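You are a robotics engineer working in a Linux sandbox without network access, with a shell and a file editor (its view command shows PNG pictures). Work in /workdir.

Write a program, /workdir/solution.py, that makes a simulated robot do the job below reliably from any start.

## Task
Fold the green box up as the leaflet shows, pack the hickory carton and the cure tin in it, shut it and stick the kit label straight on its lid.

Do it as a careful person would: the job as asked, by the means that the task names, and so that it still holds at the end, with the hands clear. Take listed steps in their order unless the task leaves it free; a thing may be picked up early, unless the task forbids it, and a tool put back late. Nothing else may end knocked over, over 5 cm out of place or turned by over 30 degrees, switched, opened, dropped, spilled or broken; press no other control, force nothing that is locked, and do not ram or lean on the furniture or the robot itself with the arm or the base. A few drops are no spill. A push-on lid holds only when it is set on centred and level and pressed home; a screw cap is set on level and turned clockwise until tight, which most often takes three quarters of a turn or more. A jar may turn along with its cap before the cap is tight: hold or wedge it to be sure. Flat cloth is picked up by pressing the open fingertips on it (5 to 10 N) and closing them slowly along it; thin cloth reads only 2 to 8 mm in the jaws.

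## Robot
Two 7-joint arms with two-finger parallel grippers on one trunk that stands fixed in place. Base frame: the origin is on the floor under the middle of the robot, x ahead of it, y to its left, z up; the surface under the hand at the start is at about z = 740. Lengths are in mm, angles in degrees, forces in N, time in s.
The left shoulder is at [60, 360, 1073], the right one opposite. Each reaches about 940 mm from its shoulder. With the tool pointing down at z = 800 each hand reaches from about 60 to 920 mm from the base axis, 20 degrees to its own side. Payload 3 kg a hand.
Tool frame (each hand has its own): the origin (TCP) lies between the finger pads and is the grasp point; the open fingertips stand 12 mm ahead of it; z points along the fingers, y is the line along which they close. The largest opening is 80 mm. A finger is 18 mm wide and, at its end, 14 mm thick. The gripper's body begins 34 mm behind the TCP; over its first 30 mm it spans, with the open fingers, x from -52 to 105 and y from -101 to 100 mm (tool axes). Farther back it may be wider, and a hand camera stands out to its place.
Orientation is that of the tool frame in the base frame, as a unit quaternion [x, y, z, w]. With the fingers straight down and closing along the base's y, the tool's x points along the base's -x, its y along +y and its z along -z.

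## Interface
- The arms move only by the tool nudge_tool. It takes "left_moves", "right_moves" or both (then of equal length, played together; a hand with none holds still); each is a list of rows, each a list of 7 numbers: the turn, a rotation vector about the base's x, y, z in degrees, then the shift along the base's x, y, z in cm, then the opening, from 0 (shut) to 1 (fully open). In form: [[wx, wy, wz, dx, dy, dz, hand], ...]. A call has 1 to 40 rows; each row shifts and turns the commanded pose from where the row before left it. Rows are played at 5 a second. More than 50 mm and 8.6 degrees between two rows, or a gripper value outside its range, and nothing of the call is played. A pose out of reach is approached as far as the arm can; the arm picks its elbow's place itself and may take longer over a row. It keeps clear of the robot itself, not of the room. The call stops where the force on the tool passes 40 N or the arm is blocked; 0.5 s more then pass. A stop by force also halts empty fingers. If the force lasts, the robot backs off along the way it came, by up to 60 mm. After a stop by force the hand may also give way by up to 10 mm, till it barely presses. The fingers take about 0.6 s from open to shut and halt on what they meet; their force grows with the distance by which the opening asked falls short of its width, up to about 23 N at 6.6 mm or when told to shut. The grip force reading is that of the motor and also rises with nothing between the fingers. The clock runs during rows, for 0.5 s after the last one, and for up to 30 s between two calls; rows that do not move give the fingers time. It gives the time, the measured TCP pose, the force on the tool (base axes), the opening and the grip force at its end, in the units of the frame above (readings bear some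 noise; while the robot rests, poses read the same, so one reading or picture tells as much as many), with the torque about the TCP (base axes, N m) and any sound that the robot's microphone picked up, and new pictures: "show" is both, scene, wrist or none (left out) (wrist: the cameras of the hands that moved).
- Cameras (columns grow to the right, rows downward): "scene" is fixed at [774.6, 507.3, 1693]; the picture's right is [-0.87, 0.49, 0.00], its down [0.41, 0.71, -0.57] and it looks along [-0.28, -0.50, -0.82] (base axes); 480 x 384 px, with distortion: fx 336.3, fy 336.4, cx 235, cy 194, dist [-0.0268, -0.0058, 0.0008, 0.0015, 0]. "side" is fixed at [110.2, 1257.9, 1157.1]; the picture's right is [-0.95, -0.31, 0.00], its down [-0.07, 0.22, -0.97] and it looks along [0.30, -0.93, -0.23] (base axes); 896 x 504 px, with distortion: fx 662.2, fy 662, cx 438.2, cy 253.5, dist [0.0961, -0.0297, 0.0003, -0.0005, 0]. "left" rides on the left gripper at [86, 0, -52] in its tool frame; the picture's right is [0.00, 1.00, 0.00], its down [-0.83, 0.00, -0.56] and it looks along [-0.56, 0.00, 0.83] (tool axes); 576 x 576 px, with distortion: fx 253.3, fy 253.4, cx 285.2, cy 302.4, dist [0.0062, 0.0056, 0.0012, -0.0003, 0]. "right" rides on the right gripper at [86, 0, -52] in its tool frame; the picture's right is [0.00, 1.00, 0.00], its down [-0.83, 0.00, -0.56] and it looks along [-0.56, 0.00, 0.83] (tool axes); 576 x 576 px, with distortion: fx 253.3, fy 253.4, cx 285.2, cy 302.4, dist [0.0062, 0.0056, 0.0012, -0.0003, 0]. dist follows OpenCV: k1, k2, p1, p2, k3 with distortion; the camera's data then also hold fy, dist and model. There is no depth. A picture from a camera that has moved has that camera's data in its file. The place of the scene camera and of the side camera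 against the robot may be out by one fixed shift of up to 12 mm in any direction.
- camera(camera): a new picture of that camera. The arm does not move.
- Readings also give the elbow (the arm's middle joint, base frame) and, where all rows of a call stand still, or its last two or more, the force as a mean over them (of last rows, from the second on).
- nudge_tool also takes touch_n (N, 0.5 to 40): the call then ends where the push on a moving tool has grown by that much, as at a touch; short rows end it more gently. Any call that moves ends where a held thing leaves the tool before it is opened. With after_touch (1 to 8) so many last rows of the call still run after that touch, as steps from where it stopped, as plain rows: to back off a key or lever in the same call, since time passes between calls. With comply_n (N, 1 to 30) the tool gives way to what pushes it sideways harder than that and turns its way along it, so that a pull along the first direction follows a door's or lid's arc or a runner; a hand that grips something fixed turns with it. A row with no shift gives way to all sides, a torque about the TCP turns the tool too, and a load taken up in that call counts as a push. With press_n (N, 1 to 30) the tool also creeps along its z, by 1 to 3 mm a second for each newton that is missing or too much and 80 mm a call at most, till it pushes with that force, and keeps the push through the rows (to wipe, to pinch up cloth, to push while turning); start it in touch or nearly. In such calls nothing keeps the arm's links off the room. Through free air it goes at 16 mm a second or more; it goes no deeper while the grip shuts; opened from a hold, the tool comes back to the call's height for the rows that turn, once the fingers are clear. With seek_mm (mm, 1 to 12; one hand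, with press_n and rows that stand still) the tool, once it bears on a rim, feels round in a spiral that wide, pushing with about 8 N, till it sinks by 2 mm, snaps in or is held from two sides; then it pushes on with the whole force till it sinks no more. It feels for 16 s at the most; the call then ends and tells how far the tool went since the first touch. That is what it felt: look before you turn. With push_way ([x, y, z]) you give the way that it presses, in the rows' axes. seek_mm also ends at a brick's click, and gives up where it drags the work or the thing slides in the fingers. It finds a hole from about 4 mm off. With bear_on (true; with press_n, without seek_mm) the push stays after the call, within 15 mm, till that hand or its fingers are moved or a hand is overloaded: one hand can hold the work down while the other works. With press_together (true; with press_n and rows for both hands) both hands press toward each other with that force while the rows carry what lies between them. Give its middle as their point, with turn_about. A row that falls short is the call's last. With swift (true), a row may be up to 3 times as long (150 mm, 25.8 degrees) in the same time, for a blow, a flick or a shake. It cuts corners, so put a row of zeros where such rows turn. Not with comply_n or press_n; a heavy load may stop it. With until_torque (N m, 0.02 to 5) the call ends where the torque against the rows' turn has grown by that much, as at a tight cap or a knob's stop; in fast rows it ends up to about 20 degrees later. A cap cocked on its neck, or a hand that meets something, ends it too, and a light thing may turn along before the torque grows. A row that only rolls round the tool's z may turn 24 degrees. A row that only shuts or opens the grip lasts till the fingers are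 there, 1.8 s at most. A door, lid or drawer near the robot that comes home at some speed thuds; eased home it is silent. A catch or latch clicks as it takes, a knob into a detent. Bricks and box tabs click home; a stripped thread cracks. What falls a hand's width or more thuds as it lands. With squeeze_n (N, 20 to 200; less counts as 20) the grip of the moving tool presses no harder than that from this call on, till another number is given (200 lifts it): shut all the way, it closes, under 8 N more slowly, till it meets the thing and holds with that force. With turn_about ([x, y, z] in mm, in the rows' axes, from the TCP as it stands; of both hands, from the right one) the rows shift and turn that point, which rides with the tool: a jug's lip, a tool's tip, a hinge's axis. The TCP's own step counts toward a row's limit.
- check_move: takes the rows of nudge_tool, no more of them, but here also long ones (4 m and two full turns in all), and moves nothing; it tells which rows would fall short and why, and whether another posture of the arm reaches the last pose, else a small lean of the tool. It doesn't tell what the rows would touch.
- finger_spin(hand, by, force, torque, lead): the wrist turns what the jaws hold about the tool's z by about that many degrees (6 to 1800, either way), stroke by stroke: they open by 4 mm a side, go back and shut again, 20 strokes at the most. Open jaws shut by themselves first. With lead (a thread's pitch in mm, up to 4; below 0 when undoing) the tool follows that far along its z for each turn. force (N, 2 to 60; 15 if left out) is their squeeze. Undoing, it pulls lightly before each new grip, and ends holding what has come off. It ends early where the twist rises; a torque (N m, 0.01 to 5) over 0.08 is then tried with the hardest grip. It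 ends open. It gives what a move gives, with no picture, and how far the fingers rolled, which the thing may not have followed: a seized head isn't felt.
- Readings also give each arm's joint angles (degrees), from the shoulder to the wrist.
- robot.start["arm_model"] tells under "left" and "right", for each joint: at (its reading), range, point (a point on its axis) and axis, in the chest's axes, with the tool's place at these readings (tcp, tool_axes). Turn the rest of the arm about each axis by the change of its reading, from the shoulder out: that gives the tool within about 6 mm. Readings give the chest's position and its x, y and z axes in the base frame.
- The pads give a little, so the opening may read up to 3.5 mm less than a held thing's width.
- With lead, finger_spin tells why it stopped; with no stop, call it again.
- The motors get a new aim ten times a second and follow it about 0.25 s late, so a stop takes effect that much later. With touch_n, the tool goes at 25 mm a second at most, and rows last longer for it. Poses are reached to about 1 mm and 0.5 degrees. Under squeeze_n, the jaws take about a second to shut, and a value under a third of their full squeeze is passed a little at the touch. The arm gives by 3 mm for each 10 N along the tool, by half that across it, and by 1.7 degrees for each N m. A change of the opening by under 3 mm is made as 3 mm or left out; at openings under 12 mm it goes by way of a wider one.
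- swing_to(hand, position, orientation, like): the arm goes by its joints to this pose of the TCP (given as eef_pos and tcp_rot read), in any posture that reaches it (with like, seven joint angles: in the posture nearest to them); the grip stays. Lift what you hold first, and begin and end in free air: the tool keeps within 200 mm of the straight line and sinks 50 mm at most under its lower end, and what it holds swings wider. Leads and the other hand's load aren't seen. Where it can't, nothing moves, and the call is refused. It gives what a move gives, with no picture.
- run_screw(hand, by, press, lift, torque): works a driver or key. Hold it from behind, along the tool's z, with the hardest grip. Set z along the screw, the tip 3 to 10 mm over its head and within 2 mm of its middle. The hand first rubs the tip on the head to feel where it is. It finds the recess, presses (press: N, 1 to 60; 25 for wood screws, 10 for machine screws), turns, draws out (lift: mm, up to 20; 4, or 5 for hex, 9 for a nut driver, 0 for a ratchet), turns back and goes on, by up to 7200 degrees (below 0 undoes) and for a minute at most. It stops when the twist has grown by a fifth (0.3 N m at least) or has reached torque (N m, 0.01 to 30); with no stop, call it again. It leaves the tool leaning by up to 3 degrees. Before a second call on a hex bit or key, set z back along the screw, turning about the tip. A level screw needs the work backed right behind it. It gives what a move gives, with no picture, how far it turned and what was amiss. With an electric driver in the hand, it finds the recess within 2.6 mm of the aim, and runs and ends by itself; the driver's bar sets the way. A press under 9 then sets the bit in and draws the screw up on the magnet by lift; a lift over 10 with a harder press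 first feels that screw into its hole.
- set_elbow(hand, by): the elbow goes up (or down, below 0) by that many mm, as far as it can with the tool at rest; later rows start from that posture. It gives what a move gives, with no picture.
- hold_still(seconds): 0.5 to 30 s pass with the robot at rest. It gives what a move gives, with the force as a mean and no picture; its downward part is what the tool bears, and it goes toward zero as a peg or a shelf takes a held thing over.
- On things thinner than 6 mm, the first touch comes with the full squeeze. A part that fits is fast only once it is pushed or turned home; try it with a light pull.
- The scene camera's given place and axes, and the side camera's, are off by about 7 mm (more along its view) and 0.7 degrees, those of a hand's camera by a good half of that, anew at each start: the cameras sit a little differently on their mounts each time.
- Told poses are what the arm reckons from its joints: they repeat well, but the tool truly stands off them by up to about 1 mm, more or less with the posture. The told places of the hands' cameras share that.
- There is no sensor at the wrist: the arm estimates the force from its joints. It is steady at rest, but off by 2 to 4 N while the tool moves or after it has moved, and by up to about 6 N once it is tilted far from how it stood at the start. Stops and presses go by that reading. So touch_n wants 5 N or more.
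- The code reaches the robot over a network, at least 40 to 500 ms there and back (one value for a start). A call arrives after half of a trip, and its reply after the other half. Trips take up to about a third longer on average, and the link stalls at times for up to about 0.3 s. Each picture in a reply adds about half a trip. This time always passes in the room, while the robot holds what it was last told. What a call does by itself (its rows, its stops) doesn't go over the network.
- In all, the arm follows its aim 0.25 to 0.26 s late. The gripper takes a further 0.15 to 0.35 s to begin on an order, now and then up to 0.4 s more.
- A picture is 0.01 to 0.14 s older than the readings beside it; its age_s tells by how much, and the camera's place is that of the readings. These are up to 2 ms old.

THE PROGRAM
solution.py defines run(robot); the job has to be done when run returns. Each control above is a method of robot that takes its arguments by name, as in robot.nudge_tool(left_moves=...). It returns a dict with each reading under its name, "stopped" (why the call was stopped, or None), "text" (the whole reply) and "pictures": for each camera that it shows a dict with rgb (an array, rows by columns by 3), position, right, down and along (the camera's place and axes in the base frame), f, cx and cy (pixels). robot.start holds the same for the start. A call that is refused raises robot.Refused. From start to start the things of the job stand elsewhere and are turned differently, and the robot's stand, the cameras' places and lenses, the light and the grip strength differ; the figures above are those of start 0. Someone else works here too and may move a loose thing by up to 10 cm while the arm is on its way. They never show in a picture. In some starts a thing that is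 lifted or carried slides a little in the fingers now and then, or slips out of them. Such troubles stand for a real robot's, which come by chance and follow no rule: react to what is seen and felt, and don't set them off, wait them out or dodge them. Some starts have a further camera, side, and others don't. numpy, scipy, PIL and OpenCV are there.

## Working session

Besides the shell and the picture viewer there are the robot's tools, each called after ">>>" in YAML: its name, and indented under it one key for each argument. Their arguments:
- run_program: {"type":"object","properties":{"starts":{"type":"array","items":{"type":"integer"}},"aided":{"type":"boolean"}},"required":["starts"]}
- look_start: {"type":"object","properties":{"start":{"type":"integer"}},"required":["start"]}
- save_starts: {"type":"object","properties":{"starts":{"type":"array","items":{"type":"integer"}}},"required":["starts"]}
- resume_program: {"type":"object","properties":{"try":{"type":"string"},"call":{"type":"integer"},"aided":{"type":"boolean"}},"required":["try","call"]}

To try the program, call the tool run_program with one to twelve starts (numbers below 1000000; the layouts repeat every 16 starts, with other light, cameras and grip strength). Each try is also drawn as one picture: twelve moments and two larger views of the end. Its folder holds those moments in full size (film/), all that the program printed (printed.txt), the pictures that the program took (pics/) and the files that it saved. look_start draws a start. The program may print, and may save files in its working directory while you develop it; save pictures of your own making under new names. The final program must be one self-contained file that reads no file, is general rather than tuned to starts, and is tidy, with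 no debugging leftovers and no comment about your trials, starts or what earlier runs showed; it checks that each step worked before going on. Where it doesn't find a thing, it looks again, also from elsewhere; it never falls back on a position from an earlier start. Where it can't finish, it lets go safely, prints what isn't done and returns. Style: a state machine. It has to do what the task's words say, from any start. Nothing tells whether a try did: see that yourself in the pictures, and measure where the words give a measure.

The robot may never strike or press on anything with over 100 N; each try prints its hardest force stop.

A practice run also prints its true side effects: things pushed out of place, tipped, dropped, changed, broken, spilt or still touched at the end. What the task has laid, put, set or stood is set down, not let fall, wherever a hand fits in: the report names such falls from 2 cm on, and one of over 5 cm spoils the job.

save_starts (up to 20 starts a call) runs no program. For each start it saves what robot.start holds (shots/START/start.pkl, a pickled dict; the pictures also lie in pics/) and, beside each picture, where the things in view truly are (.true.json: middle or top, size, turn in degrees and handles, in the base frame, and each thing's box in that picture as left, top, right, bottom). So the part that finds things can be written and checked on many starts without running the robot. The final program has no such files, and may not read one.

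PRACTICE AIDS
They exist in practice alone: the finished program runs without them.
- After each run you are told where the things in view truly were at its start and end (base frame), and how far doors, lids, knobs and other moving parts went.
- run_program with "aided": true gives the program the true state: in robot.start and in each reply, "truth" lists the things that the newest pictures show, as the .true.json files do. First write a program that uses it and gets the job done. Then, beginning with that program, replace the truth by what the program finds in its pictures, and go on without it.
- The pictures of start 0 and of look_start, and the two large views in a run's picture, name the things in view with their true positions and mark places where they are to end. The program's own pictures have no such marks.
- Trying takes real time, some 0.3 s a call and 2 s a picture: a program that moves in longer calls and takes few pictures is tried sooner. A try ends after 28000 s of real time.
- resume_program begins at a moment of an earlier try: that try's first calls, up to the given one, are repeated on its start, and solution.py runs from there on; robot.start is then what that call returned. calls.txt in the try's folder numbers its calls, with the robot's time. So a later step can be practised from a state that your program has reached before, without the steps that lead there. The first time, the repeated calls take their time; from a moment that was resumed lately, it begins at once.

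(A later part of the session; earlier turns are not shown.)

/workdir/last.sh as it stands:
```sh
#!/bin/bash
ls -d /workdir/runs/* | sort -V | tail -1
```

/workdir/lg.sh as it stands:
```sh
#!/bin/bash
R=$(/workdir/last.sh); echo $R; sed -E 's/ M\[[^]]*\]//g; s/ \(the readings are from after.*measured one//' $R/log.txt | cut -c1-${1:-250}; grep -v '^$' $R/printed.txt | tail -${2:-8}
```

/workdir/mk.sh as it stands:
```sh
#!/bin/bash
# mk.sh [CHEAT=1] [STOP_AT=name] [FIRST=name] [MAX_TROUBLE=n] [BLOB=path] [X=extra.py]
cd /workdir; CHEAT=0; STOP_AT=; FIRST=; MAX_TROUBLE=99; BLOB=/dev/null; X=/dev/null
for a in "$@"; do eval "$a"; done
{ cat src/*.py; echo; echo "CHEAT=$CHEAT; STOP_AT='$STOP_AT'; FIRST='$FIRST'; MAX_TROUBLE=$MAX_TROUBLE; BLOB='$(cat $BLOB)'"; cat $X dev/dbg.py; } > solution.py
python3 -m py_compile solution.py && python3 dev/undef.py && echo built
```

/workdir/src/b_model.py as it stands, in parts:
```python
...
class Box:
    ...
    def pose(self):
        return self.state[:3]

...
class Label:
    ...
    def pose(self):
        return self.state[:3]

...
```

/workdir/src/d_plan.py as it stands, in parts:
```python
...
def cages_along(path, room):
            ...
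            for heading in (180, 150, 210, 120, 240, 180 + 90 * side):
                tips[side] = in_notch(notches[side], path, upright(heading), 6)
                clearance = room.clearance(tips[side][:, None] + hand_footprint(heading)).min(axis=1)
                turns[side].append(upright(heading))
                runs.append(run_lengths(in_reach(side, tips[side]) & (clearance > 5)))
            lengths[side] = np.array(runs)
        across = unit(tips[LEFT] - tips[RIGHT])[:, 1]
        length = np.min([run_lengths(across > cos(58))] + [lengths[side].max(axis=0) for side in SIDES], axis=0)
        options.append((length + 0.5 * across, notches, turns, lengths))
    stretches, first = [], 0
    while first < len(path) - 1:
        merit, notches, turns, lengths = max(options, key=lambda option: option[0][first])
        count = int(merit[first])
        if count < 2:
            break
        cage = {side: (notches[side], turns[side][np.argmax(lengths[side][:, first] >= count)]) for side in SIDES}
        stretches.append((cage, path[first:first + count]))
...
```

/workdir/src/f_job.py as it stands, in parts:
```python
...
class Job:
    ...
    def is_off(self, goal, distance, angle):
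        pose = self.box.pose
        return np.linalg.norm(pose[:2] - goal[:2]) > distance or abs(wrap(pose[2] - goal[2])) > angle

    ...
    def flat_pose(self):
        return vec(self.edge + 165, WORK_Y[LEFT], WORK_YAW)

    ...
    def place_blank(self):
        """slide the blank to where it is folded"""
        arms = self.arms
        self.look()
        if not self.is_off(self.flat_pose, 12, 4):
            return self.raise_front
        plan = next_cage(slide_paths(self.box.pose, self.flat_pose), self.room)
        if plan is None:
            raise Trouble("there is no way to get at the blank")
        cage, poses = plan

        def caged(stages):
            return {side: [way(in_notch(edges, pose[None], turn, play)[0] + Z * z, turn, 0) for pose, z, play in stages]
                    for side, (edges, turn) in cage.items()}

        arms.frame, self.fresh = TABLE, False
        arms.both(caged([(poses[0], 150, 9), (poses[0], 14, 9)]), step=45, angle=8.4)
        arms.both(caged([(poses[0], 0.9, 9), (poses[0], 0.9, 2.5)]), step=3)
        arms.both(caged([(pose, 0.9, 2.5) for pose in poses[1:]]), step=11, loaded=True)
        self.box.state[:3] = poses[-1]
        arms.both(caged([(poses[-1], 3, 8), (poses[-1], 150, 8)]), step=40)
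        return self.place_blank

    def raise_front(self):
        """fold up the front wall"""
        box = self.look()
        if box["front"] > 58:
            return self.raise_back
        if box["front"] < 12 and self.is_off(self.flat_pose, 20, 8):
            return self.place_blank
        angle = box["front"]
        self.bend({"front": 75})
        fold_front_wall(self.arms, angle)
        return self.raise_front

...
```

```bash
cd /workdir; ./lg.sh 200
```

```text
/workdir/runs/079_start13
STATE survey #0 t=0
  #1 snap:1366 t=2 | l[400.1 299.6 299.5] F[-1 -2 1] g80.0 | r[399.9 -150.9 299.8] F[-0 1 -1] g80.0 ##  box[557 101] y-84
  #2 snap:1366 t=6 | l[540.0 330.4 299.5] F[-3 -1 1] g80.0 | r[540.2 -100.0 299.9] F[-0 2 -0] g80.0 ##  box[557 101] y-84
  #3 snap:1366 t=12 | l[539.7 200.1 299.9] F[0 -0 0] g80.0 | r[539.9 -198.6 299.8] F[-0 1 -0] g80.0 ##  box[557 101] y-84
ITEM hickory carton (array([720, 412, -82]), 21) err[-0.5 -0.5 -2.0]
ITEM cure tin (array([501, 438, -61]), 21) err[-0.2 -0.8 0.0]
  #4 survey:1449 t=19 | l[500.5 300.5 299.9] F[-1 -2 2] g80.0 ##  box[557 101] y-84
STATE clear_table #4 t=19
  #5 snap:1366 t=21 | l[480.1 438.8 189.6] F[0 -1 2] g80.0 ##  box[557 101] y-84
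ITEM cure tin (array([500, 438, -60]), 21) err[-0.5 -0.5 1.0]
  #6 snap:1366 t=25 | l[501.8 438.4 81.5] F[1 -1 2] g80.0 ##  box[557 101] y-84
ITEM cure tin (array([502, 438, -61]), 21) err[0.5 -1.2 0.0]
  #7 pick:1709 t=27 | l[500.6 438.2 28.7] F[1 -1 1] g80.0 ##  box[557 101] y-84
  #8 pick:1710 t=28 | l[500.0 438.1 11.3] F[0 -0 1] g80.0 ##  box[557 101] y-84
  #9 pick:1712 t=31 | l[499.8 438.1 10.9] F[0 -1 -0] g53.8 ##  box[557 101] y-84
  #10 pick:1716 t=32 | l[500.2 439.1 44.4] F[1 -1 -1] g53.8 ##  box[557 101] y-84
  #11 clear_table:1466 t=35 | l[500.9 523.2 45.6] F[-2 -3 -0] g53.8 ##  box[557 101] y-84
  #12 set_down:1722 t=36 | l[499.9 525.2 25.2] F[0 -2 2] g53.8 ##  box[557 101] y-84
  #13 set_down:1723 t=38 | l[500.3 523.8 10.9] F[-0 -1 4] g53.8 ##  box[557 101] y-84
  #14 set_down:1724 t=41 | l[499.1 524.3 64.9] F[0 -1 2] g79.6 ##  box[557 101] y-84
  #15 snap:1366 t=43 | l[480.4 523.7 190.0] F[-0 -1 2] g79.6 ##  box[557 101] y-84
ITEM cure tin (array([501, 523, 0]), 21) err[0.8 -0.8 0.0]
STATE clear_table #15 t=43
  #16 snap:1366 t=46 | l[700.4 411.9 189.6] F[-1 -1 2] g79.6 ##  box[557 101] y-84
ITEM hickory carton (array([722, 412, -80]), 21) err[1.0 -1.0 0.0]
  #17 snap:1366 t=50 | l[722.5 411.9 81.1] F[2 -0 1] g79.6 ##  box[557 101] y-84
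ITEM hickory carton (array([721, 411, -81]), 21) err[-0.2 -1.8 -1.0]
  #18 pick:1709 t=52 | l[722.2 412.0 29.1] F[-1 -2 2] g79.6 ##  box[557 101] y-84
  #19 pick:1710 t=53 | l[722.1 412.0 10.7] F[-0 -2 1] g79.6 ##  box[557 101] y-84
  #20 pick:1712 t=56 | l[722.2 411.9 11.0] F[-0 -2 1] g50.4 ##  box[557 101] y-84
  #21 pick:1716 t=57 | l[721.3 412.0 44.3] F[1 -0 -0] g50.4 ##  box[557 101] y-84
  #22 clear_table:1466 t=60 | l[723.7 416.1 46.3] F[1 -1 2] g50.4 ##  box[557 101] y-84
  #23 set_down:1722 t=61 | l[724.2 416.6 25.2] F[1 -0 1] g50.4 ##  box[557 101] y-84
  #24 set_down:1723 t=63 | l[724.3 415.4 10.9] F[0 -1 3] g50.4 ##  box[557 101] y-84
  #25 set_down:1724 t=66 | l[722.9 416.5 63.7] F[-0 -1 1] g80.0 ##  box[557 101] y-84
  #26 snap:1366 t=68 | l[703.9 415.5 191.0] F[-1 -1 1] g80.0 ##  box[557 101] y-84
ITEM hickory carton (array([724, 414, 0]), 21) err[0.8 -0.8 0.0]
STATE clear_table #26 t=68
STATE place_blank #26 t=68
  #27 snap:1366 t=72 | l[-250.0 20.1 360.0] F[1 -1 1] g80.0 | r[250.1 20.0 359.9] F[-1 -2 0] g80.0 ##  box[6 1] y6
LOOK #27 q=0.99 [556 100 -84] cpu0.3 err[-0.5 -0.6 0.4]
  #28 place_blank:1488 t=77 | l[684.3 272.0 13.9] F[-1 -1 1] g0.0 | r[717.1 -37.0 14.1] F[1 0 -1] g0.0 ##  box[557 101] y-84
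  #29 place_blank:1489 t=80 | l[679.9 258.9 0.7] F[-1 -0 1] g0.0 | r[710.2 -27.5 1.1] F[1 0 -1] g0.0 ##  box[557 101] y-84
  #30 place_blank:1490 t=82 | l[687.9 263.5 0.9] F[-1 -2 0] g0.0 | r[687.2 -24.9 1.3] F[1 2 0] g0.0 ##  box[545 108] y-87
  #31 place_blank:1492 t=84 | l[692.6 273.3 149.9] F[-1 -1 0] g0.0 | r[693.6 -33.4 149.5] F[1 1 -1] g0.0 ##  box[545 108] y-87
STATE place_blank #31 t=84
  #32 snap:1366 t=88 | l[-249.7 20.9 360.7] F[-1 1 1] g80.0 | r[248.9 19.9 360.5] F[-1 -1 -0] g80.0 ##  box[12 -4] y3
LOOK #32 q=0.96 [544 108 -87] cpu0.3 err[-1.0 -0.1 -0.1]
  #33 place_blank:1488 t=93 | l[680.4 271.0 13.4] F[-1 -1 0] g0.0 | r[696.3 -39.8 13.8] F[1 1 -0] g0.0 ##  box[545 108] y-87
  #34 place_blank:1489 t=96 | l[677.0 258.4 1.1] F[0 1 0] g0.0 | r[689.1 -28.2 0.7] F[0 1 0] g0.0 ##  box[545 108] y-87
  #35 place_blank:1490 t=97 | l[688.8 263.9 1.0] F[-2 -2 -0] g0.0 | r[687.9 -23.7 0.6] F[1 2 -0] g0.0 ##  box[545 108] y-87
  #36 place_blank:1492 t=99 | l[692.4 272.8 150.5] F[-1 -0 1] g0.0 | r[692.0 -32.9 151.1] F[0 0 -0] g0.0 ##  box[545 108] y-87
STATE place_blank #36 t=99
  #37 snap:1366 t=104 | l[-249.8 20.5 359.9] F[3 1 -0] g79.8 | r[250.2 20.6 359.5] F[-1 -1 0] g80.0 ##  box[12 -4] y3
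LOOK #37 q=0.96 [544 108 -87] cpu0.3 err[-0.9 -0.1 -0.2]
  #38 place_blank:1488 t=109 | l[681.5 271.3 14.5] F[1 -1 1] g0.0 | r[695.6 -39.7 12.7] F[-1 0 -1] g0.0 ##  box[545 108] y-87
  #39 place_blank:1489 t=112 | l[677.2 258.6 1.1] F[0 0 0] g0.0 | r[689.7 -29.0 1.3] F[-0 1 -2] g0.0 ##  box[545 108] y-87
  #40 place_blank:1490 t=113 | l[687.9 263.5 0.4] F[-2 -2 1] g0.0 | r[688.2 -23.9 1.3] F[1 1 0] g0.0 ##  box[545 108] y-87
  #41 place_blank:1492 t=115 | l[692.5 273.9 150.8] F[-1 -2 0] g0.0 | r[692.8 -34.1 150.1] F[-0 1 -1] g0.0 ##  box[545 108] y-87
STATE place_blank #41 t=115
  #42 snap:1366 t=119 | l[-248.9 20.6 359.8] F[1 -1 0] g80.0 | r[249.6 20.0 360.0] F[-2 -2 0] g80.0 ##  box[12 -4] y3
LOOK #42 q=0.96 [544 108 -87] cpu0.3 err[-1.1 -0.2 -0.2]
  #43 place_blank:1488 t=124 | l[681.8 271.5 14.0] F[0 -2 0] g0.0 | r[695.1 -39.4 15.3] F[-0 2 1] g0.0 ##  box[545 108] y-87
  #44 place_blank:1489 t=127 | l[676.8 257.8 0.8] F[1 -1 1] g0.0 | r[689.6 -29.3 0.4] F[1 -0 -1] g0.0 ##  box[545 108] y-87
  #45 place_blank:1490 t=128 | l[688.1 263.5 1.2] F[-1 -2 1] g0.0 | r[688.2 -24.4 0.8] F[-1 2 -1] g0.0 ##  box[545 108] y-87
  #46 place_blank:1492 t=130 | l[692.4 273.2 150.1] F[-0 -2 0] g0.0 | r[693.0 -34.2 149.3] F[-1 1 1] g0.0 ##  box[545 108] y-87
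STATE place_blank #46 t=130
  #47 snap:1366 t=134 | l[-250.1 20.3 359.9] F[1 -1 -0] g80.0 | r[249.3 20.0 360.3] F[-1 -1 -1] g79.6 ##  box[12 -4] y3
LOOK #47 q=0.96 [544 108 -87] cpu0.3 err[-1.0 -0.1 -0.2]
  #48 place_blank:1488 t=139 | l[681.8 270.1 14.8] F[0 -1 1] g0.0 | r[695.9 -39.6 14.0] F[1 1 1] g0.0 ##  box[545 108] y-87
  #49 place_blank:1489 t=142 | l[676.7 257.5 0.6] F[0 -0 1] g0.0 | r[689.1 -29.0 0.5] F[1 0 -1] g0.0 ##  box[545 108] y-87
  #50 place_blank:1490 t=144 | l[688.0 262.9 0.2] F[-1 -2 2] g0.0 | r[687.9 -24.1 0.5] F[1 1 1] g0.0 ##  box[545 108] y-87
  #51 place_blank:1492 t=145 | l[692.3 273.6 150.3] F[-1 -4 -1] g0.0 | r[693.0 -34.2 149.8] F[1 1 -1] g0.0 ##  box[545 108] y-87
STATE place_blank #51 t=145
  #52 snap:1366 t=150 | l[-250.1 20.5 360.1] F[1 -1 1] g79.6 | r[249.7 19.6 360.3] F[-2 -1 0] g79.6 ##  box[12 -4] y3
LOOK #52 q=0.96 [544 108 -87] cpu0.3 err[-1.1 0.0 -0.2]
  #53 place_blank:1488 t=154 | l[682.6 271.3 14.6] F[-1 -1 0] g0.0 | r[695.4 -38.1 14.0] F[-0 2 0] g0.0 ##  box[545 108] y-87
  #54 place_blank:1489 t=157 | l[676.3 258.2 0.6] F[-2 0 1] g0.0 | r[688.6 -28.9 0.4] F[0 3 -0] g0.0 ##  box[545 108] y-87
  #55 place_blank:1490 t=159 | l[687.5 263.0 0.9] F[-3 -2 1] g0.0 | r[687.4 -24.5 0.5] F[-0 2 0] g0.0 ##  box[545 108] y-87
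  #56 place_blank:1492 t=161 | l[692.5 273.7 150.2] F[1 -1 2] g0.0 | r[693.1 -33.5 150.8] F[2 1 0] g0.0 ##  box[545 108] y-87
STATE place_blank #56 t=161
  #57 snap:1366 t=165 | l[-249.9 20.7 359.7] F[1 -0 0] g79.6 | r[250.4 19.9 359.3] F[-1 -2 1] g79.8 ##  box[12 -4] y3
LOOK #57 q=0.96 [544 108 -87] cpu0.3 err[-1.1 0.0 -0.3]
  #58 place_blank:1488 t=170 | l[681.6 270.6 13.7] F[0 -1 3] g0.0 | r[695.5 -38.6 13.8] F[-2 2 0] g0.0 ##  box[545 108] y-87
  #59 place_blank:1489 t=173 | l[676.9 258.9 1.1] F[1 -0 0] g0.0 | r[689.3 -29.3 0.6] F[0 1 0] g0.0 ##  box[545 108] y-87
  #60 place_blank:1490 t=174 | l[689.0 263.6 1.0] F[-1 -1 1] g0.0 | r[688.1 -24.2 0.6] F[0 1 -0] g0.0 ##  box[545 108] y-87
  #61 place_blank:1492 t=176 | l[692.0 274.2 150.4] F[2 -1 0] g0.0 | r[692.2 -33.8 149.8] F[0 1 -0] g0.0 ##  box[545 108] y-87
Not done: gave up at the step 'slide the blank to where it is folded' and did not go on.
  #62 let_go:1357 t=180 | l[692.4 273.5 290.0] F[-1 -2 -1] g24.0 ##  box[545 108] y-87
  #63 let_go:1357 t=183 | r[693.0 -33.9 290.0] F[-0 0 0] g24.0 ##  box[545 108] y-87
FINISHED #63 t=183
```

```bash
cd /workdir; python3 - <<'EOF'
p='src/d_plan.py'; s=open(p).read()
s=s.replace("options.append((length + 0.5 * across, notches, turns, lengths))","options.append((length + 0.3 * np.maximum(across, 0) + 0.5 * (far != \"wing\"), notches, turns, lengths))")
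open(p,'w').write(s)
p='src/f_job.py'; s=open(p).read()
s=s.replace("if not self.is_off(self.flat_pose, 12, 4):","if not self.is_off(self.flat_pose, 20, 5) and abs(self.box.pose[0] - self.flat_pose[0]) < 10:")
s=s.replace("self.is_off(self.flat_pose, 20, 8)","self.is_off(self.flat_pose, 26, 8)")
open(p,'w').write(s)
EOF
cat > lg.sh <<'EOF'
#!/bin/bash
# lg.sh [dir-or-start] [from to]: without a range, only the main lines
R=$(/workdir/last.sh); if [ -n "$1" ] && [ "$1" != . ]; then R=$(ls -d /workdir/runs/*start$1 /workdir/runs/*start$1_* /workdir/runs/$1* 2>/dev/null | sort -V | tail -1); fi; echo $R
if [ -n "$2" ]; then awk -v a=$2 -v b=$3 '/^  #/{n=substr($1,2)+0} n>=a && n<=b' $R/log.txt | sed -E 's/ \(the readings are from after.*measured one//' | cut -c1-${W:-210}
else grep -E '^[^ ]|^  [^#]|STOP|\|\|' $R/log.txt | grep -vE '^ITEM.*err\[-?[0-2]\.. -?[0-2]\.. -?[0-2]\..\]' | sed -E 's/ \(the readings are from after.*measured one//; s/ cpu[0-9.]+//' | awk '/^STATE/{printf "%s%s ", $2, $3; next} {print}' | cut -c1-${W:-210}; fi
grep -v '^$' $R/printed.txt | tail -5
EOF
./mk.sh CHEAT=1 MAX_TROUBLE=1 BLOB=runs/079_start13/state032.bin 2>&1 | tail -1; ls runs/079_start13/state*; ./mk.sh CHEAT=1 MAX_TROUBLE=1 BLOB=runs/079_start13/state026.bin
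```

```text
built
runs/079_start13/state000.bin
runs/079_start13/state004.bin
runs/079_start13/state015.bin
runs/079_start13/state026.bin
runs/079_start13/state031.bin
runs/079_start13/state036.bin
runs/079_start13/state041.bin
runs/079_start13/state046.bin
runs/079_start13/state051.bin
runs/079_start13/state056.bin
built
```

>>> resume_program:
  try: "079_start13"
  call: 26
  aided: true

```text
start 13: the program ran to its end; ended at 440 s after 128 calls; force stops 1, the hardest at 44 N; side effects: ck box flap is still touched; ck box right inner is still touched; picture: runs/080_start13/film.png
truly, at the start (base frame, mm): green box middle [557.0, 101.0, 741.0], turned -84.0 degrees; hickory carton middle [721.0, 413.0, 750.0], turned -80.0 degrees; green box inside top [561.0, 101.0, 743.0], turned -84.0 degrees; cure tin middle [501.0, 439.0, 750.0], turned 119.0 degrees; kit label middle [673.0, -256.0, 815.0], turned -63.0 degrees; green box right wall top middle [577.0, -75.0, 741.0], turned to 0.0 degrees (shut 90.0, open 0.0); green box right inner wall middle [581.0, -110.0, 741.0], turned to 0.0 degrees (shut 90.0, open 0.0); green box right outer wall middle [573.0, -40.0, 741.0], turned to 0.0 degrees (shut 90.0, open 0.0); green box right front ear middle [475.0, -44.0, 741.0], turned to -0.0 degrees (shut 90.0, open 0.0); green box right back ear middle [669.0, -23.0, 741.0], turned to 0.0 degrees (shut 90.0, open 0.0); label feeder middle [697.0, -245.0, 777.0], turned -63.0 degrees; green box front wall middle [459.0, 90.0, 741.0], turned to 0.0 degrees (shut 90.0, open 0.0); green box back wall middle [656.0, 111.0, 741.0], turned to -0.0 degrees (shut 90.0, open 0.0); green box left inner wall middle [534.0, 311.0, 741.0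], turned to 0.0 degrees (shut 90.0, open 0.0); green box right lid wing middle [767.0, 2.0, 741.0], turned to 0.0 degrees (shut 90.0, open 0.0); green box left wall top middle [538.0, 276.0, 741.0], turned to 0.0 degrees (shut 90.0, open 0.0)
truly, at the end (base frame, mm): green box middle [482.0, 209.0, 741.0], turned -90.0 degrees; hickory carton middle [723.0, 415.0, 750.0], turned 0.0 degrees; green box inside top [486.0, 209.0, 743.0], turned -90.0 degrees; cure tin middle [500.0, 524.0, 750.0], turned 180.0 degrees; kit label middle [673.0, -256.0, 815.0], turned -63.0 degrees; green box right inner wall middle [483.0, 90.0, 808.0], turned to 67.0 degrees (shut 90.0, open 0.0); green box tuck flap middle [542.0, 209.0, 964.0], turned to 1.5 degrees (shut 90.0, open 0.0); green box right wall top middle [483.0, 59.0, 795.0], turned to 45.6 degrees (shut 90.0, open 0.0); green box right back ear middle [525.0, 99.0, 777.0], turned to 79.7 degrees (shut 90.0, open 0.0); green box right outer wall middle [483.0, 79.0, 767.0], turned to 50.1 degrees (shut 90.0, open 0.0); green box right front ear middle [438.0, 101.0, 779.0], turned to 85.5 degrees (shut 90.0, open 0.0); green box right lid wing middle [553.0, 88.0, 872.0], turned to 0.0 degrees (shut 90.0, open 0.0); green box lid middle [553.0, 209.0, 870.0], turned to 14.9 degrees (shut 90.0, open 0.0); green box back wall middle [554.0, 209.0, 774.0], turned to 80.9 degrees (shut 90.0, open 0.0); green box front wall middle [408.0, 209.0, 773.0], turned to 76.0 degrees (shut 90.0, open 0.0); green box left lid wing middle [552.0, 330.0, 872.0], turned to 0.4 degrees (shut 90.0, open 0.0)
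truly, parts that move: green box right wall top turns from 90 (shut) to 0 (open) degrees: 0 at the start, -0.1 to 69.6 on the way, 45.6 at the end; green box right inner wall turns from 90 (shut) to 0 (open) degrees: 0 at the start, 0 to 113.8 on the way, 67 at the end; green box right outer wall turns from 90 (shut) to 0 (open) degrees: 0 at the start, 0 to 91.2 on the way, 50.1 at the end; green box right front ear turns from 90 (shut) to 0 (open) degrees: -0 at the start, -8.9 to 160.1 on the way, 85.5 at the end; green box right back ear turns from 90 (shut) to 0 (open) degrees: 0 at the start, -2.2 to 152.4 on the way, 79.7 at the end; green box front wall turns from 90 (shut) to 0 (open) degrees: 0 at the start, 0 to 139.5 on the way, 76 at the end; green box back wall turns from 90 (shut) to 0 (open) degrees: -0 at the start, -0 to 83.5 on the way, 80.9 at the end; green box left inner wall turns from 90 (shut) to 0 (open) degrees: 0 at the start, 0 to 0 on the way, 0 at the end
```

```bash
cd /workdir; ./lg.sh; ./lg.sh . 38 128 | grep -v snap
```

```text
/workdir/runs/080_start13
place_blank#26 LOOK #27 q=0.99 [557 101 -84] err[-0.5 -0.3 0.4]
place_blank#31 LOOK #32 q=0.99 [552 120 -89] err[-0.5 -0.4 0.2]
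raise_front#32   #46 fold_front_wall:1050 t=120 | r[29.4 -91.1 53.0] F[-2 -4 -0] g0.0 || right hand out of reach, approached as far as the arm can: row 11 (row 11: the arm would meet the other arm; short by 6.0
TROUBLE raise_front out of reach
raise_front: out of reach
  #47 let_go:1357 t=122 | r[461.2 87.6 52.7] F[-3 -1 0] g23.6 || right hand out of reach, approached as far as the arm can: row 4 (row 4: the arm would meet the other arm; short by 17.0 mm and 0.0 degrees) ## F
letting go: out of reach
raise_front#48 LOOK #49 q=0.96 [580 115 -87] err[-0.9 -0.0 0.1] F=38
raise_front#59 LOOK #60 q=0.95 [581 115 -87] err[-0.9 -0.4 0.2] F=76
raise_back#60 raise_back#74 LOOK #75 q=0.96 [500 120 -90] err[-0.4 0.1 0.3] F=75 B=26 lid=3
raise_back#83 LOOK #84 q=0.75 [495 120 -89] err[-1.0 -0.4 0.5] F=75 B=67 lid=9
fold_ears#84 fold_ears#94 LOOK #95 q=0.83 [495 119 -89] err[-0.8 -0.2 0.2] F=76 B=51 lid=9 LI=-3(0) Lfe=88(83) Lbe=78(74)
fold_ears#108 LOOK #109 q=0.84 [500 207 -90] err[-0.6 0.0 0.2] F=76 B=51 lid=8 LO=3 LI=-3(-0) Lfe=88(83) Lbe=78(74) RI=-3(0) Rfe=88(83) Rbe=84(79)
roll_right#109 roll_right#119 LOOK #120 q=0.78 [501 209 -90] err[-0.1 -0.4 0.2] F=76 B=53 lid=8 Lfe=88(83) Lbe=77(73) RO=43(40) Rfe=88(83) Rbe=83(79)
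home False
roll_right#145 LOOK #146 q=0.64 [492 208 -90] err[-0.3 -0.1 0.1] F=76 B=67 lid=9 LI=-3 Lfe=88(82) Lbe=78(73) RO=49 RT=90(40) RI=90(66) Rfe=90(83) Rbe=90(79)
  #154 roll_side_wall:1162 t=440 | r[93.4 -4.1 74.4] F[-1 0 6] g41.8 STOP: stopped in row 4 (right hand): the force on the tool passed its limit at 44 N ## F=76 B=81 lid=15 RO=50 RT=46 RI=67 Rfe=86 Rbe=80 box[-
TROUBLE roll_right stopped in row 4 (right hand): the force on the tool passed its limit at 44 N
END
FINISHED #154 t=440
/workdir/runs/080_start13
  #38 hold_down:967 t=102 | l[-22.5 22.3 14.8] F[1 1 0] g80.0 ##  box[-0 0] y-0
  #39 hold_down:968 t=104 | l[-22.1 22.6 8.2] F[1 0 0] g80.0 TOUCH ##  box[-0 1] y-0
  #40 hold_down:970 t=105 | l[-21.7 23.3 8.0] F[-3 -7 20] g80.0 ##  box[-0 1] y-0
  #41 prise_front_wall:1019 t=107 | r[20.3 -150.6 0.5] F[-1 0 -2] g0.0 ##  box[1 1] y-0
  #42 prise_front_wall:1022 t=109 | r[20.2 -140.5 0.8] F[-1 -3 1] g0.0 ##  box[1 3] y-0
  #43 prise_front_wall:1022 t=110 | r[19.8 -138.4 0.6] F[1 -8 3] g0.0 ##  box[-0 4] y-0
  #44 prise_front_wall:1028 t=114 | r[20.6 -120.7 43.7] F[3 -9 2] g0.0 ## F=42 box[1 5] y1
  #45 fold_front_wall:1045 t=116 | r[29.9 -135.5 7.2] F[-1 1 0] g0.0 ## F=17 box[1 6] y1
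  #46 fold_front_wall:1050 t=120 | r[29.4 -91.1 53.0] F[-2 -4 -0] g0.0 || right hand out of reach, approached as far as the arm can: row 11 (row 11: the arm would meet the other arm; short by 6.0 mm and 0.0 deg
TROUBLE raise_front out of reach
raise_front: out of reach
  #47 let_go:1357 t=122 | r[461.2 87.6 52.7] F[-3 -1 0] g23.6 || right hand out of reach, approached as far as the arm can: row 4 (row 4: the arm would meet the other arm; short by 17.0 mm and 0.0 degrees) ## F
letting go: out of reach
  #48 let_go:1357 t=126 | l[601.2 143.1 279.9] F[2 -2 -0] g80.0 ## F=47 B=2 box[580 120] y-88 tilt3
STATE raise_front #48 t=126
LOOK #49 q=0.96 [580 115 -87] cpu0.5 err[-0.9 -0.0 0.1] F=38
  #50 fold_front_wall:1041 t=138 | l[-39.3 119.0 130.9] F[1 0 0] g80.0 | r[30.1 -89.8 110.9] F[-1 0 -0] g0.0 ## F=38 box[0 1] y-0
  #51 hold_down:967 t=140 | l[-21.6 21.9 14.0] F[1 2 2] g80.0 ## F=38 box[0 1] y-0
  #52 hold_down:968 t=142 | l[-21.9 22.3 8.0] F[1 1 2] g80.0 TOUCH ## F=38 box[0 1] y-0
  #53 hold_down:970 t=143 | l[-21.8 22.4 7.7] F[-3 -6 20] g80.0 ## F=38 box[0 1] y-0
  #54 fold_front_wall:1049 t=146 | r[30.6 -155.6 8.1] F[-2 1 0] g0.0 ## F=38 box[0 1] y-0
  #55 fold_front_wall:1050 t=151 | r[29.6 -39.0 41.7] F[-0 -2 4] g0.0 ## F=130 box[0 2] y-0
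  #56 fold_front_wall:1052 t=152 | r[29.7 -34.9 37.9] F[-1 -4 5] g0.0 ## F=136 Lfe=-2 Rfe=-2 box[0 2] y-0
  #57 fold_front_wall:1052 t=154 | r[29.5 -32.2 35.3] F[-1 -5 7] g0.0 ## F=140 Lfe=-9 Rfe=-9 box[0 2] y-0
  #58 fold_front_wall:1055 t=158 | r[30.2 -135.4 100.6] F[-1 1 0] g0.0 ## F=76 box[0 2] y-0
  #59 fold_front_wall:1056 t=160 | l[-22.6 38.3 121.0] F[-0 1 0] g80.0 ## F=76 box[0 2] y-0
STATE raise_front #59 t=160
LOOK #60 q=0.95 [581 115 -87] cpu0.5 err[-0.9 -0.4 0.2] F=76
STATE raise_back #60 t=166
  #61 pinch_front_wall:988 t=170 | r[59.9 -67.1 41.8] F[-2 0 -0] g56.0 ## F=76 box[-0 1] y-0
  #62 pinch:974 t=172 | r[59.9 -67.0 42.3] F[-2 -1 -1] g2.8 ## F=90 box[1 -0] y-0
  #63 carry_box:1004 t=173 | r[59.6 -66.0 45.7] F[-1 -1 0] g2.8 ## F=89 box[1 1] y-0 tilt1
  #64 carry_box:1006 t=176 | r[60.7 -67.6 46.7] F[-1 -1 0] g2.8 ## F=89 box[1 -1] y0 tilt1
  #65 carry_box:1007 t=177 | r[59.9 -66.0 42.5] F[-2 -1 1] g2.8 ## F=90 box[0 1] y0
  #66 crease_back_wall:1065 t=180 | l[-59.0 196.0 110.5] F[1 0 1] g80.0 ## F=90 box[1 -0] y0
  #67 hold_down:967 t=182 | l[-60.5 197.6 14.1] F[-0 -2 1] g80.0 ## F=90 box[0 0] y0
  #68 hold_down:968 t=184 | l[-60.2 197.1 5.4] F[0 -1 2] g80.0 TOUCH ## F=90 box[0 0] y0
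  #69 hold_down:970 t=186 | l[-60.1 197.4 5.0] F[-1 -9 20] g80.0 ## F=89 box[0 1] y0
  #70 crease_back_wall:1067 t=190 | r[60.6 60.0 168.2] F[-1 -5 2] g3.0 ## F=51 B=70 lid=5 box[1 52] y0 tilt75
  #71 crease_back_wall:1068 t=193 | r[60.7 -24.7 131.4] F[2 -2 -0] g2.8 ## F=61 B=37 lid=3 box[1 18] y0 tilt40
  #72 crease_back_wall:1069 t=195 | l[-219.6 197.7 160.8] F[2 -2 1] g80.0 ## F=62 B=36 box[1 19] y0 tilt39
  #73 crease_back_wall:1070 t=198 | r[60.9 -65.7 42.4] F[-1 1 1] g2.8 ## F=90 B=26 box[1 1] y0
  #74 unpinch:981 t=201 | r[178.7 -76.5 131.7] F[-2 -0 -1] g44.8 ## F=76 lid=4 box[0 0] y0
STATE raise_back #74 t=201
LOOK #75 q=0.96 [500 120 -90] cpu0.5 err[-0.4 0.1 0.3] F=75 B=26 lid=3
  #76 fold_back_wall:1084 t=210 | l[-19.5 311.9 163.1] F[1 -0 0] g0.0 | r[222.5 0.4 130.2] F[-1 -0 1] g80.0 ## F=76 lid=4 box[0 0] y-0
  #77 hold_down:967 t=212 | r[221.9 0.4 13.5] F[-2 -2 0] g80.0 ## F=76 lid=4 box[0 0] y-0
  #78 hold_down:968 t=214 | r[222.1 0.3 4.9] F[-1 0 2] g80.0 TOUCH ## F=76 lid=4 box[0 0] y-0
  #79 hold_down:970 t=216 | r[221.8 0.6 4.5] F[1 -7 20] g80.0 ## F=76 lid=4 box[0 -1] y1
  #80 fold_back_wall:1087 t=218 | l[-23.4 299.5 93.4] F[-3 6 5] g0.0 ## B=26 lid=5 box[0 -4] y1
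  #81 fold_back_wall:1088 t=224 | l[-20.2 -132.6 92.9] F[3 1 3] g0.0 ## F=76 lid=26 tk=2 Rbe=-2 box[0 -5] y2
  #82 fold_back_wall:1089 t=228 | l[-19.4 240.5 269.0] F[1 -1 -1] g0.0 ## F=76 B=67 lid=10 box[0 -4] y1
  #83 fold_back_wall:1090 t=229 | r[230.5 -0.8 112.2] F[-1 -0 -1] g80.0 ## F=76 lid=10 box[0 -4] y1
STATE raise_back #83 t=229
LOOK #84 q=0.75 [495 120 -89] cpu0.5 err[-1.0 -0.4 0.5] F=75 B=67 lid=9
STATE fold_ears #84 t=234
  #85 pinch_front_wall:988 t=238 | r[60.0 -67.3 40.8] F[-1 -1 -0] g56.0 ## F=76 B=67 lid=10 box[-0 1] y-0
  #86 pinch:974 t=240 | r[59.9 -67.2 41.8] F[-1 -1 0] g2.8 ## F=90 B=63 lid=9 box[1 -1] y1
  #87 fold_ears:1531 t=242 | r[59.7 -66.8 41.7] F[-0 -3 8] g2.8 ## F=90 B=63 lid=9 box[1 -0] y1
  #88 fold_back_ear:1102 t=246 | l[-154.6 63.1 30.3] F[0 -2 1] g70.4 ## F=90 B=63 box[1 -0] y1
  #89 fold_back_ear:1103 t=251 | l[-30.3 60.4 76.2] F[-0 -4 0] g70.4 ## F=90 B=51 lid=9 Lbe=144 box[1 -0] y-0
  #90 fold_back_ear:1104 t=254 | l[-114.0 9.1 135.9] F[0 -1 -1] g70.4 ## F=90 B=50 Lbe=74 box[1 -0] y-0
  #91 fold_front_ear:1114 t=257 | l[-149.9 -89.2 42.7] F[1 -0 2] g0.0 ## F=90 B=50 Lbe=74 box[-0 -0] y1
  #92 fold_front_ear:1115 t=262 | l[-66.3 -36.3 43.0] F[-1 2 1] g0.0 ## F=90 B=50 Lfe=160 Lbe=74 box[1 1] y-0
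  #93 fold_front_ear:1116 t=265 | l[-159.6 -24.6 121.4] F[1 -1 -1] g0.0 ## F=90 B=50 Lfe=83 Lbe=74 box[1 1] y-0
  #94 unpinch:981 t=268 | r[179.3 -77.7 126.6] F[-2 -1 0] g45.4 ## F=76 Lfe=83 Lbe=74 box[1 1] y-0
STATE fold_ears #94 t=268
LOOK #95 q=0.83 [495 119 -89] cpu1.3 err[-0.8 -0.2 0.2] F=76 B=51 lid=9 LI=-3(0) Lfe=88(83) Lbe=78(74)
  #96 pinch_front_wall:988 t=278 | l[-60.8 -67.5 41.8] F[1 -2 -1] g55.8 ## F=76 B=51 lid=9 Lfe=83 Lbe=74 box[-0 1] y-0
  #97 pinch:974 t=280 | l[-61.1 -67.5 42.0] F[1 -1 -1] g2.8 ## F=90 B=52 lid=8 Lfe=83 Lbe=74 box[-2 -0] y-0
  #98 carry_box:1004 t=281 | l[-60.0 -67.0 45.9] F[1 -1 -2] g2.8 ## F=88 B=52 lid=8 Lfe=83 Lbe=74 box[-1 -0] y-0 tilt2
  #99 carry_box:1006 t=284 | l[-59.7 -65.9 46.6] F[3 -2 2] g2.8 ## F=88 B=52 lid=8 Lfe=83 Lbe=74 box[-1 1] y0 tilt2
  #100 carry_box:1007 t=285 | l[-59.7 -66.0 42.2] F[2 -2 2] g2.8 ## F=90 B=52 lid=8 Lfe=83 Lbe=74 box[-1 1] y0
  #101 fold_ears:1531 t=287 | l[-59.7 -65.9 42.1] F[2 -3 7] g2.8 ## F=90 B=52 lid=8 Lfe=83 Lbe=74 box[-1 1] y0
  #102 fold_back_ear:1102 t=291 | r[155.4 69.4 18.5] F[-1 -3 0] g70.0 ## F=90 Lfe=83 Lbe=74 box[-1 1] y0
  #103 fold_back_ear:1103 t=296 | r[30.8 74.3 75.2] F[-0 -1 3] g70.0 ## F=90 B=52 lid=8 Lfe=83 Lbe=74 Rbe=152 box[-2 1] y0
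  #104 fold_back_ear:1104 t=299 | r[113.8 26.1 142.2] F[-1 -0 0] g70.0 ## F=90 B=51 Lfe=83 Lbe=74 Rbe=79 box[-2 1] y0
  #105 fold_front_ear:1114 t=302 | r[150.8 -88.5 42.2] F[-1 1 0] g0.0 ## F=90 B=51 Lfe=83 Lbe=74 Rbe=79 box[-1 1] y0
  #106 fold_front_ear:1115 t=307 | r[66.8 -36.5 42.0] F[-1 0 0] g0.0 ## F=90 B=51 Lfe=83 Lbe=74 Rfe=160 Rbe=79 box[-3 2] y1
  #107 fold_front_ear:1116 t=310 | r[159.6 -25.2 122.2] F[-0 -0 0] g0.0 ## F=90 B=51 Lfe=83 Lbe=74 Rfe=83 Rbe=79 box[-2 1] y0
  #108 unpinch:981 t=313 | l[-178.9 -76.8 128.8] F[2 0 0] g44.8 ## Lfe=83 Lbe=74 Rfe=83 Rbe=79 box[-2 1] y0
STATE fold_ears #108 t=313
LOOK #109 q=0.84 [500 207 -90] cpu1.2 err[-0.6 0.0 0.2] F=76 B=51 lid=8 LO=3 LI=-3(-0) Lfe=88(83) Lbe=78(74) RI=-3(0) Rfe=88(83) Rbe=84(79)
STATE roll_right #109 t=318
  #110 pinch_front_wall:988 t=323 | l[-59.9 -66.6 42.6] F[1 -2 -0] g55.8 ## F=76 B=51 lid=8 Lfe=83 Lbe=74 Rfe=83 Rbe=79 box[0 1] y-0
  #111 pinch:974 t=325 | l[-60.0 -66.7 41.9] F[1 -2 1] g2.8 ## F=90 B=52 lid=8 Lfe=83 Lbe=73 Rfe=83 Rbe=79 box[-1 -0] y-0
  #112 raise_side_flap:1128 t=330 | r[243.9 -35.0 39.8] F[-1 -3 1] g80.0 ## F=90 B=53 Lfe=83 Lbe=73 Rfe=83 Rbe=79 box[-1 -0] y-0
  #113 raise_side_flap:1130 t=331 | l[-59.6 -55.1 96.1] F[1 -2 -2] g2.8 ## F=66 Lfe=83 Lbe=73 Rfe=83 Rbe=79 box[-1 7] y1 tilt24
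  #114 raise_side_flap:1131 t=333 | r[195.2 -34.9 39.6] F[-1 -2 0] g80.0 ## F=66 Lfe=83 Lbe=73 Rfe=83 Rbe=79 box[-1 7] y1 tilt24
  #115 raise_side_flap:1132 t=335 | l[-60.6 -66.0 41.9] F[1 1 3] g2.8 ## F=90 B=53 Lfe=83 Lbe=73 RO=8 RT=4 RI=3 Rfe=83 Rbe=79 box[-2 1] y-0
  #116 raise_side_flap:1133 t=337 | l[-60.5 -65.8 41.9] F[0 -0 7] g2.8 ## F=90 B=53 Lfe=83 Lbe=73 RO=8 RT=4 RI=3 Rfe=83 Rbe=79 box[-2 1] y-0
  #117 raise_side_flap:1134 t=340 | r[62.0 -4.6 129.8] F[1 -1 0] g80.0 ## F=90 Lfe=83 Lbe=73 RT=7 RI=6 box[-2 2] y1
  #118 raise_side_flap:1135 t=343 | r[194.9 -23.7 168.7] F[-0 -2 -0] g80.0 ## F=90 B=53 Lfe=83 Lbe=73 RO=40 Rfe=86 box[-2 2] y-0
  #119 unpinch:981 t=347 | l[-179.1 -76.6 127.9] F[2 -1 2] g45.2 ## Lfe=83 Lbe=73 RO=40 Rfe=83 Rbe=79 box[-2 1] y-0
STATE roll_right #119 t=347
LOOK #120 q=0.78 [501 209 -90] cpu0.5 err[-0.1 -0.4 0.2] F=76 B=53 lid=8 Lfe=88(83) Lbe=77(73) RO=43(40) Rfe=88(83) Rbe=83(79)
  #121 hold_by_tuck:1188 t=355 | l[-29.5 184.7 197.0] F[0 0 2] g64.0 ## B=53 lid=8 Lfe=83 Lbe=73 RO=40 Rbe=79 box[-0 0] y-0
  #122 pinch:974 t=358 | l[-30.0 184.8 197.6] F[-0 1 4] g2.8 ## B=53 lid=10 tk=10 Lfe=83 Lbe=73 RO=40 Rbe=79 box[1 4] y1 tilt2
  #123 hold_by_tuck:1192 t=361 | l[-30.1 52.6 228.9] F[2 1 2] g2.8 ## F=76 B=82 lid=12 tk=2 Lfe=82 Lbe=73 Rfe=83 Rbe=79 box[-0 -10] y-0
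  #124 hold_by_tuck:1193 t=363 | l[-31.0 53.4 228.3] F[0 -1 7] g2.8 ## F=76 B=82 lid=13 tk=2 Lfe=82 Lbe=73 Rfe=83 Rbe=79 box[-0 -10] y-0
  #125 roll_side_wall:1159 t=368 | r[240.7 -4.3 54.0] F[5 -3 6] g40.8 ## B=81 lid=14 Lbe=73 RO=41 Rfe=82 Rbe=79 box[-1 -9] y-0
  #126 roll_side_wall:1160 t=370 | r[142.1 -4.9 106.9] F[0 1 -1] g41.8 ## F=75 B=81 lid=14 RT=4 RI=4 box[-1 -9] y-0
  #127 roll_side_wall:1161 t=373 | r[95.2 -4.6 71.6] F[-1 -2 5] g42.4 ## F=75 B=81 lid=14 RT=53 RI=26 Rfe=97 box[-0 -9] y-0
  #128 roll_side_wall:1162 t=375 | r[87.2 -3.1 47.5] F[-4 1 16] g42.8 ## F=76 B=81 lid=14 RT=28 RI=94 Rfe=94 Rbe=96 box[-0 -9] y-0
```

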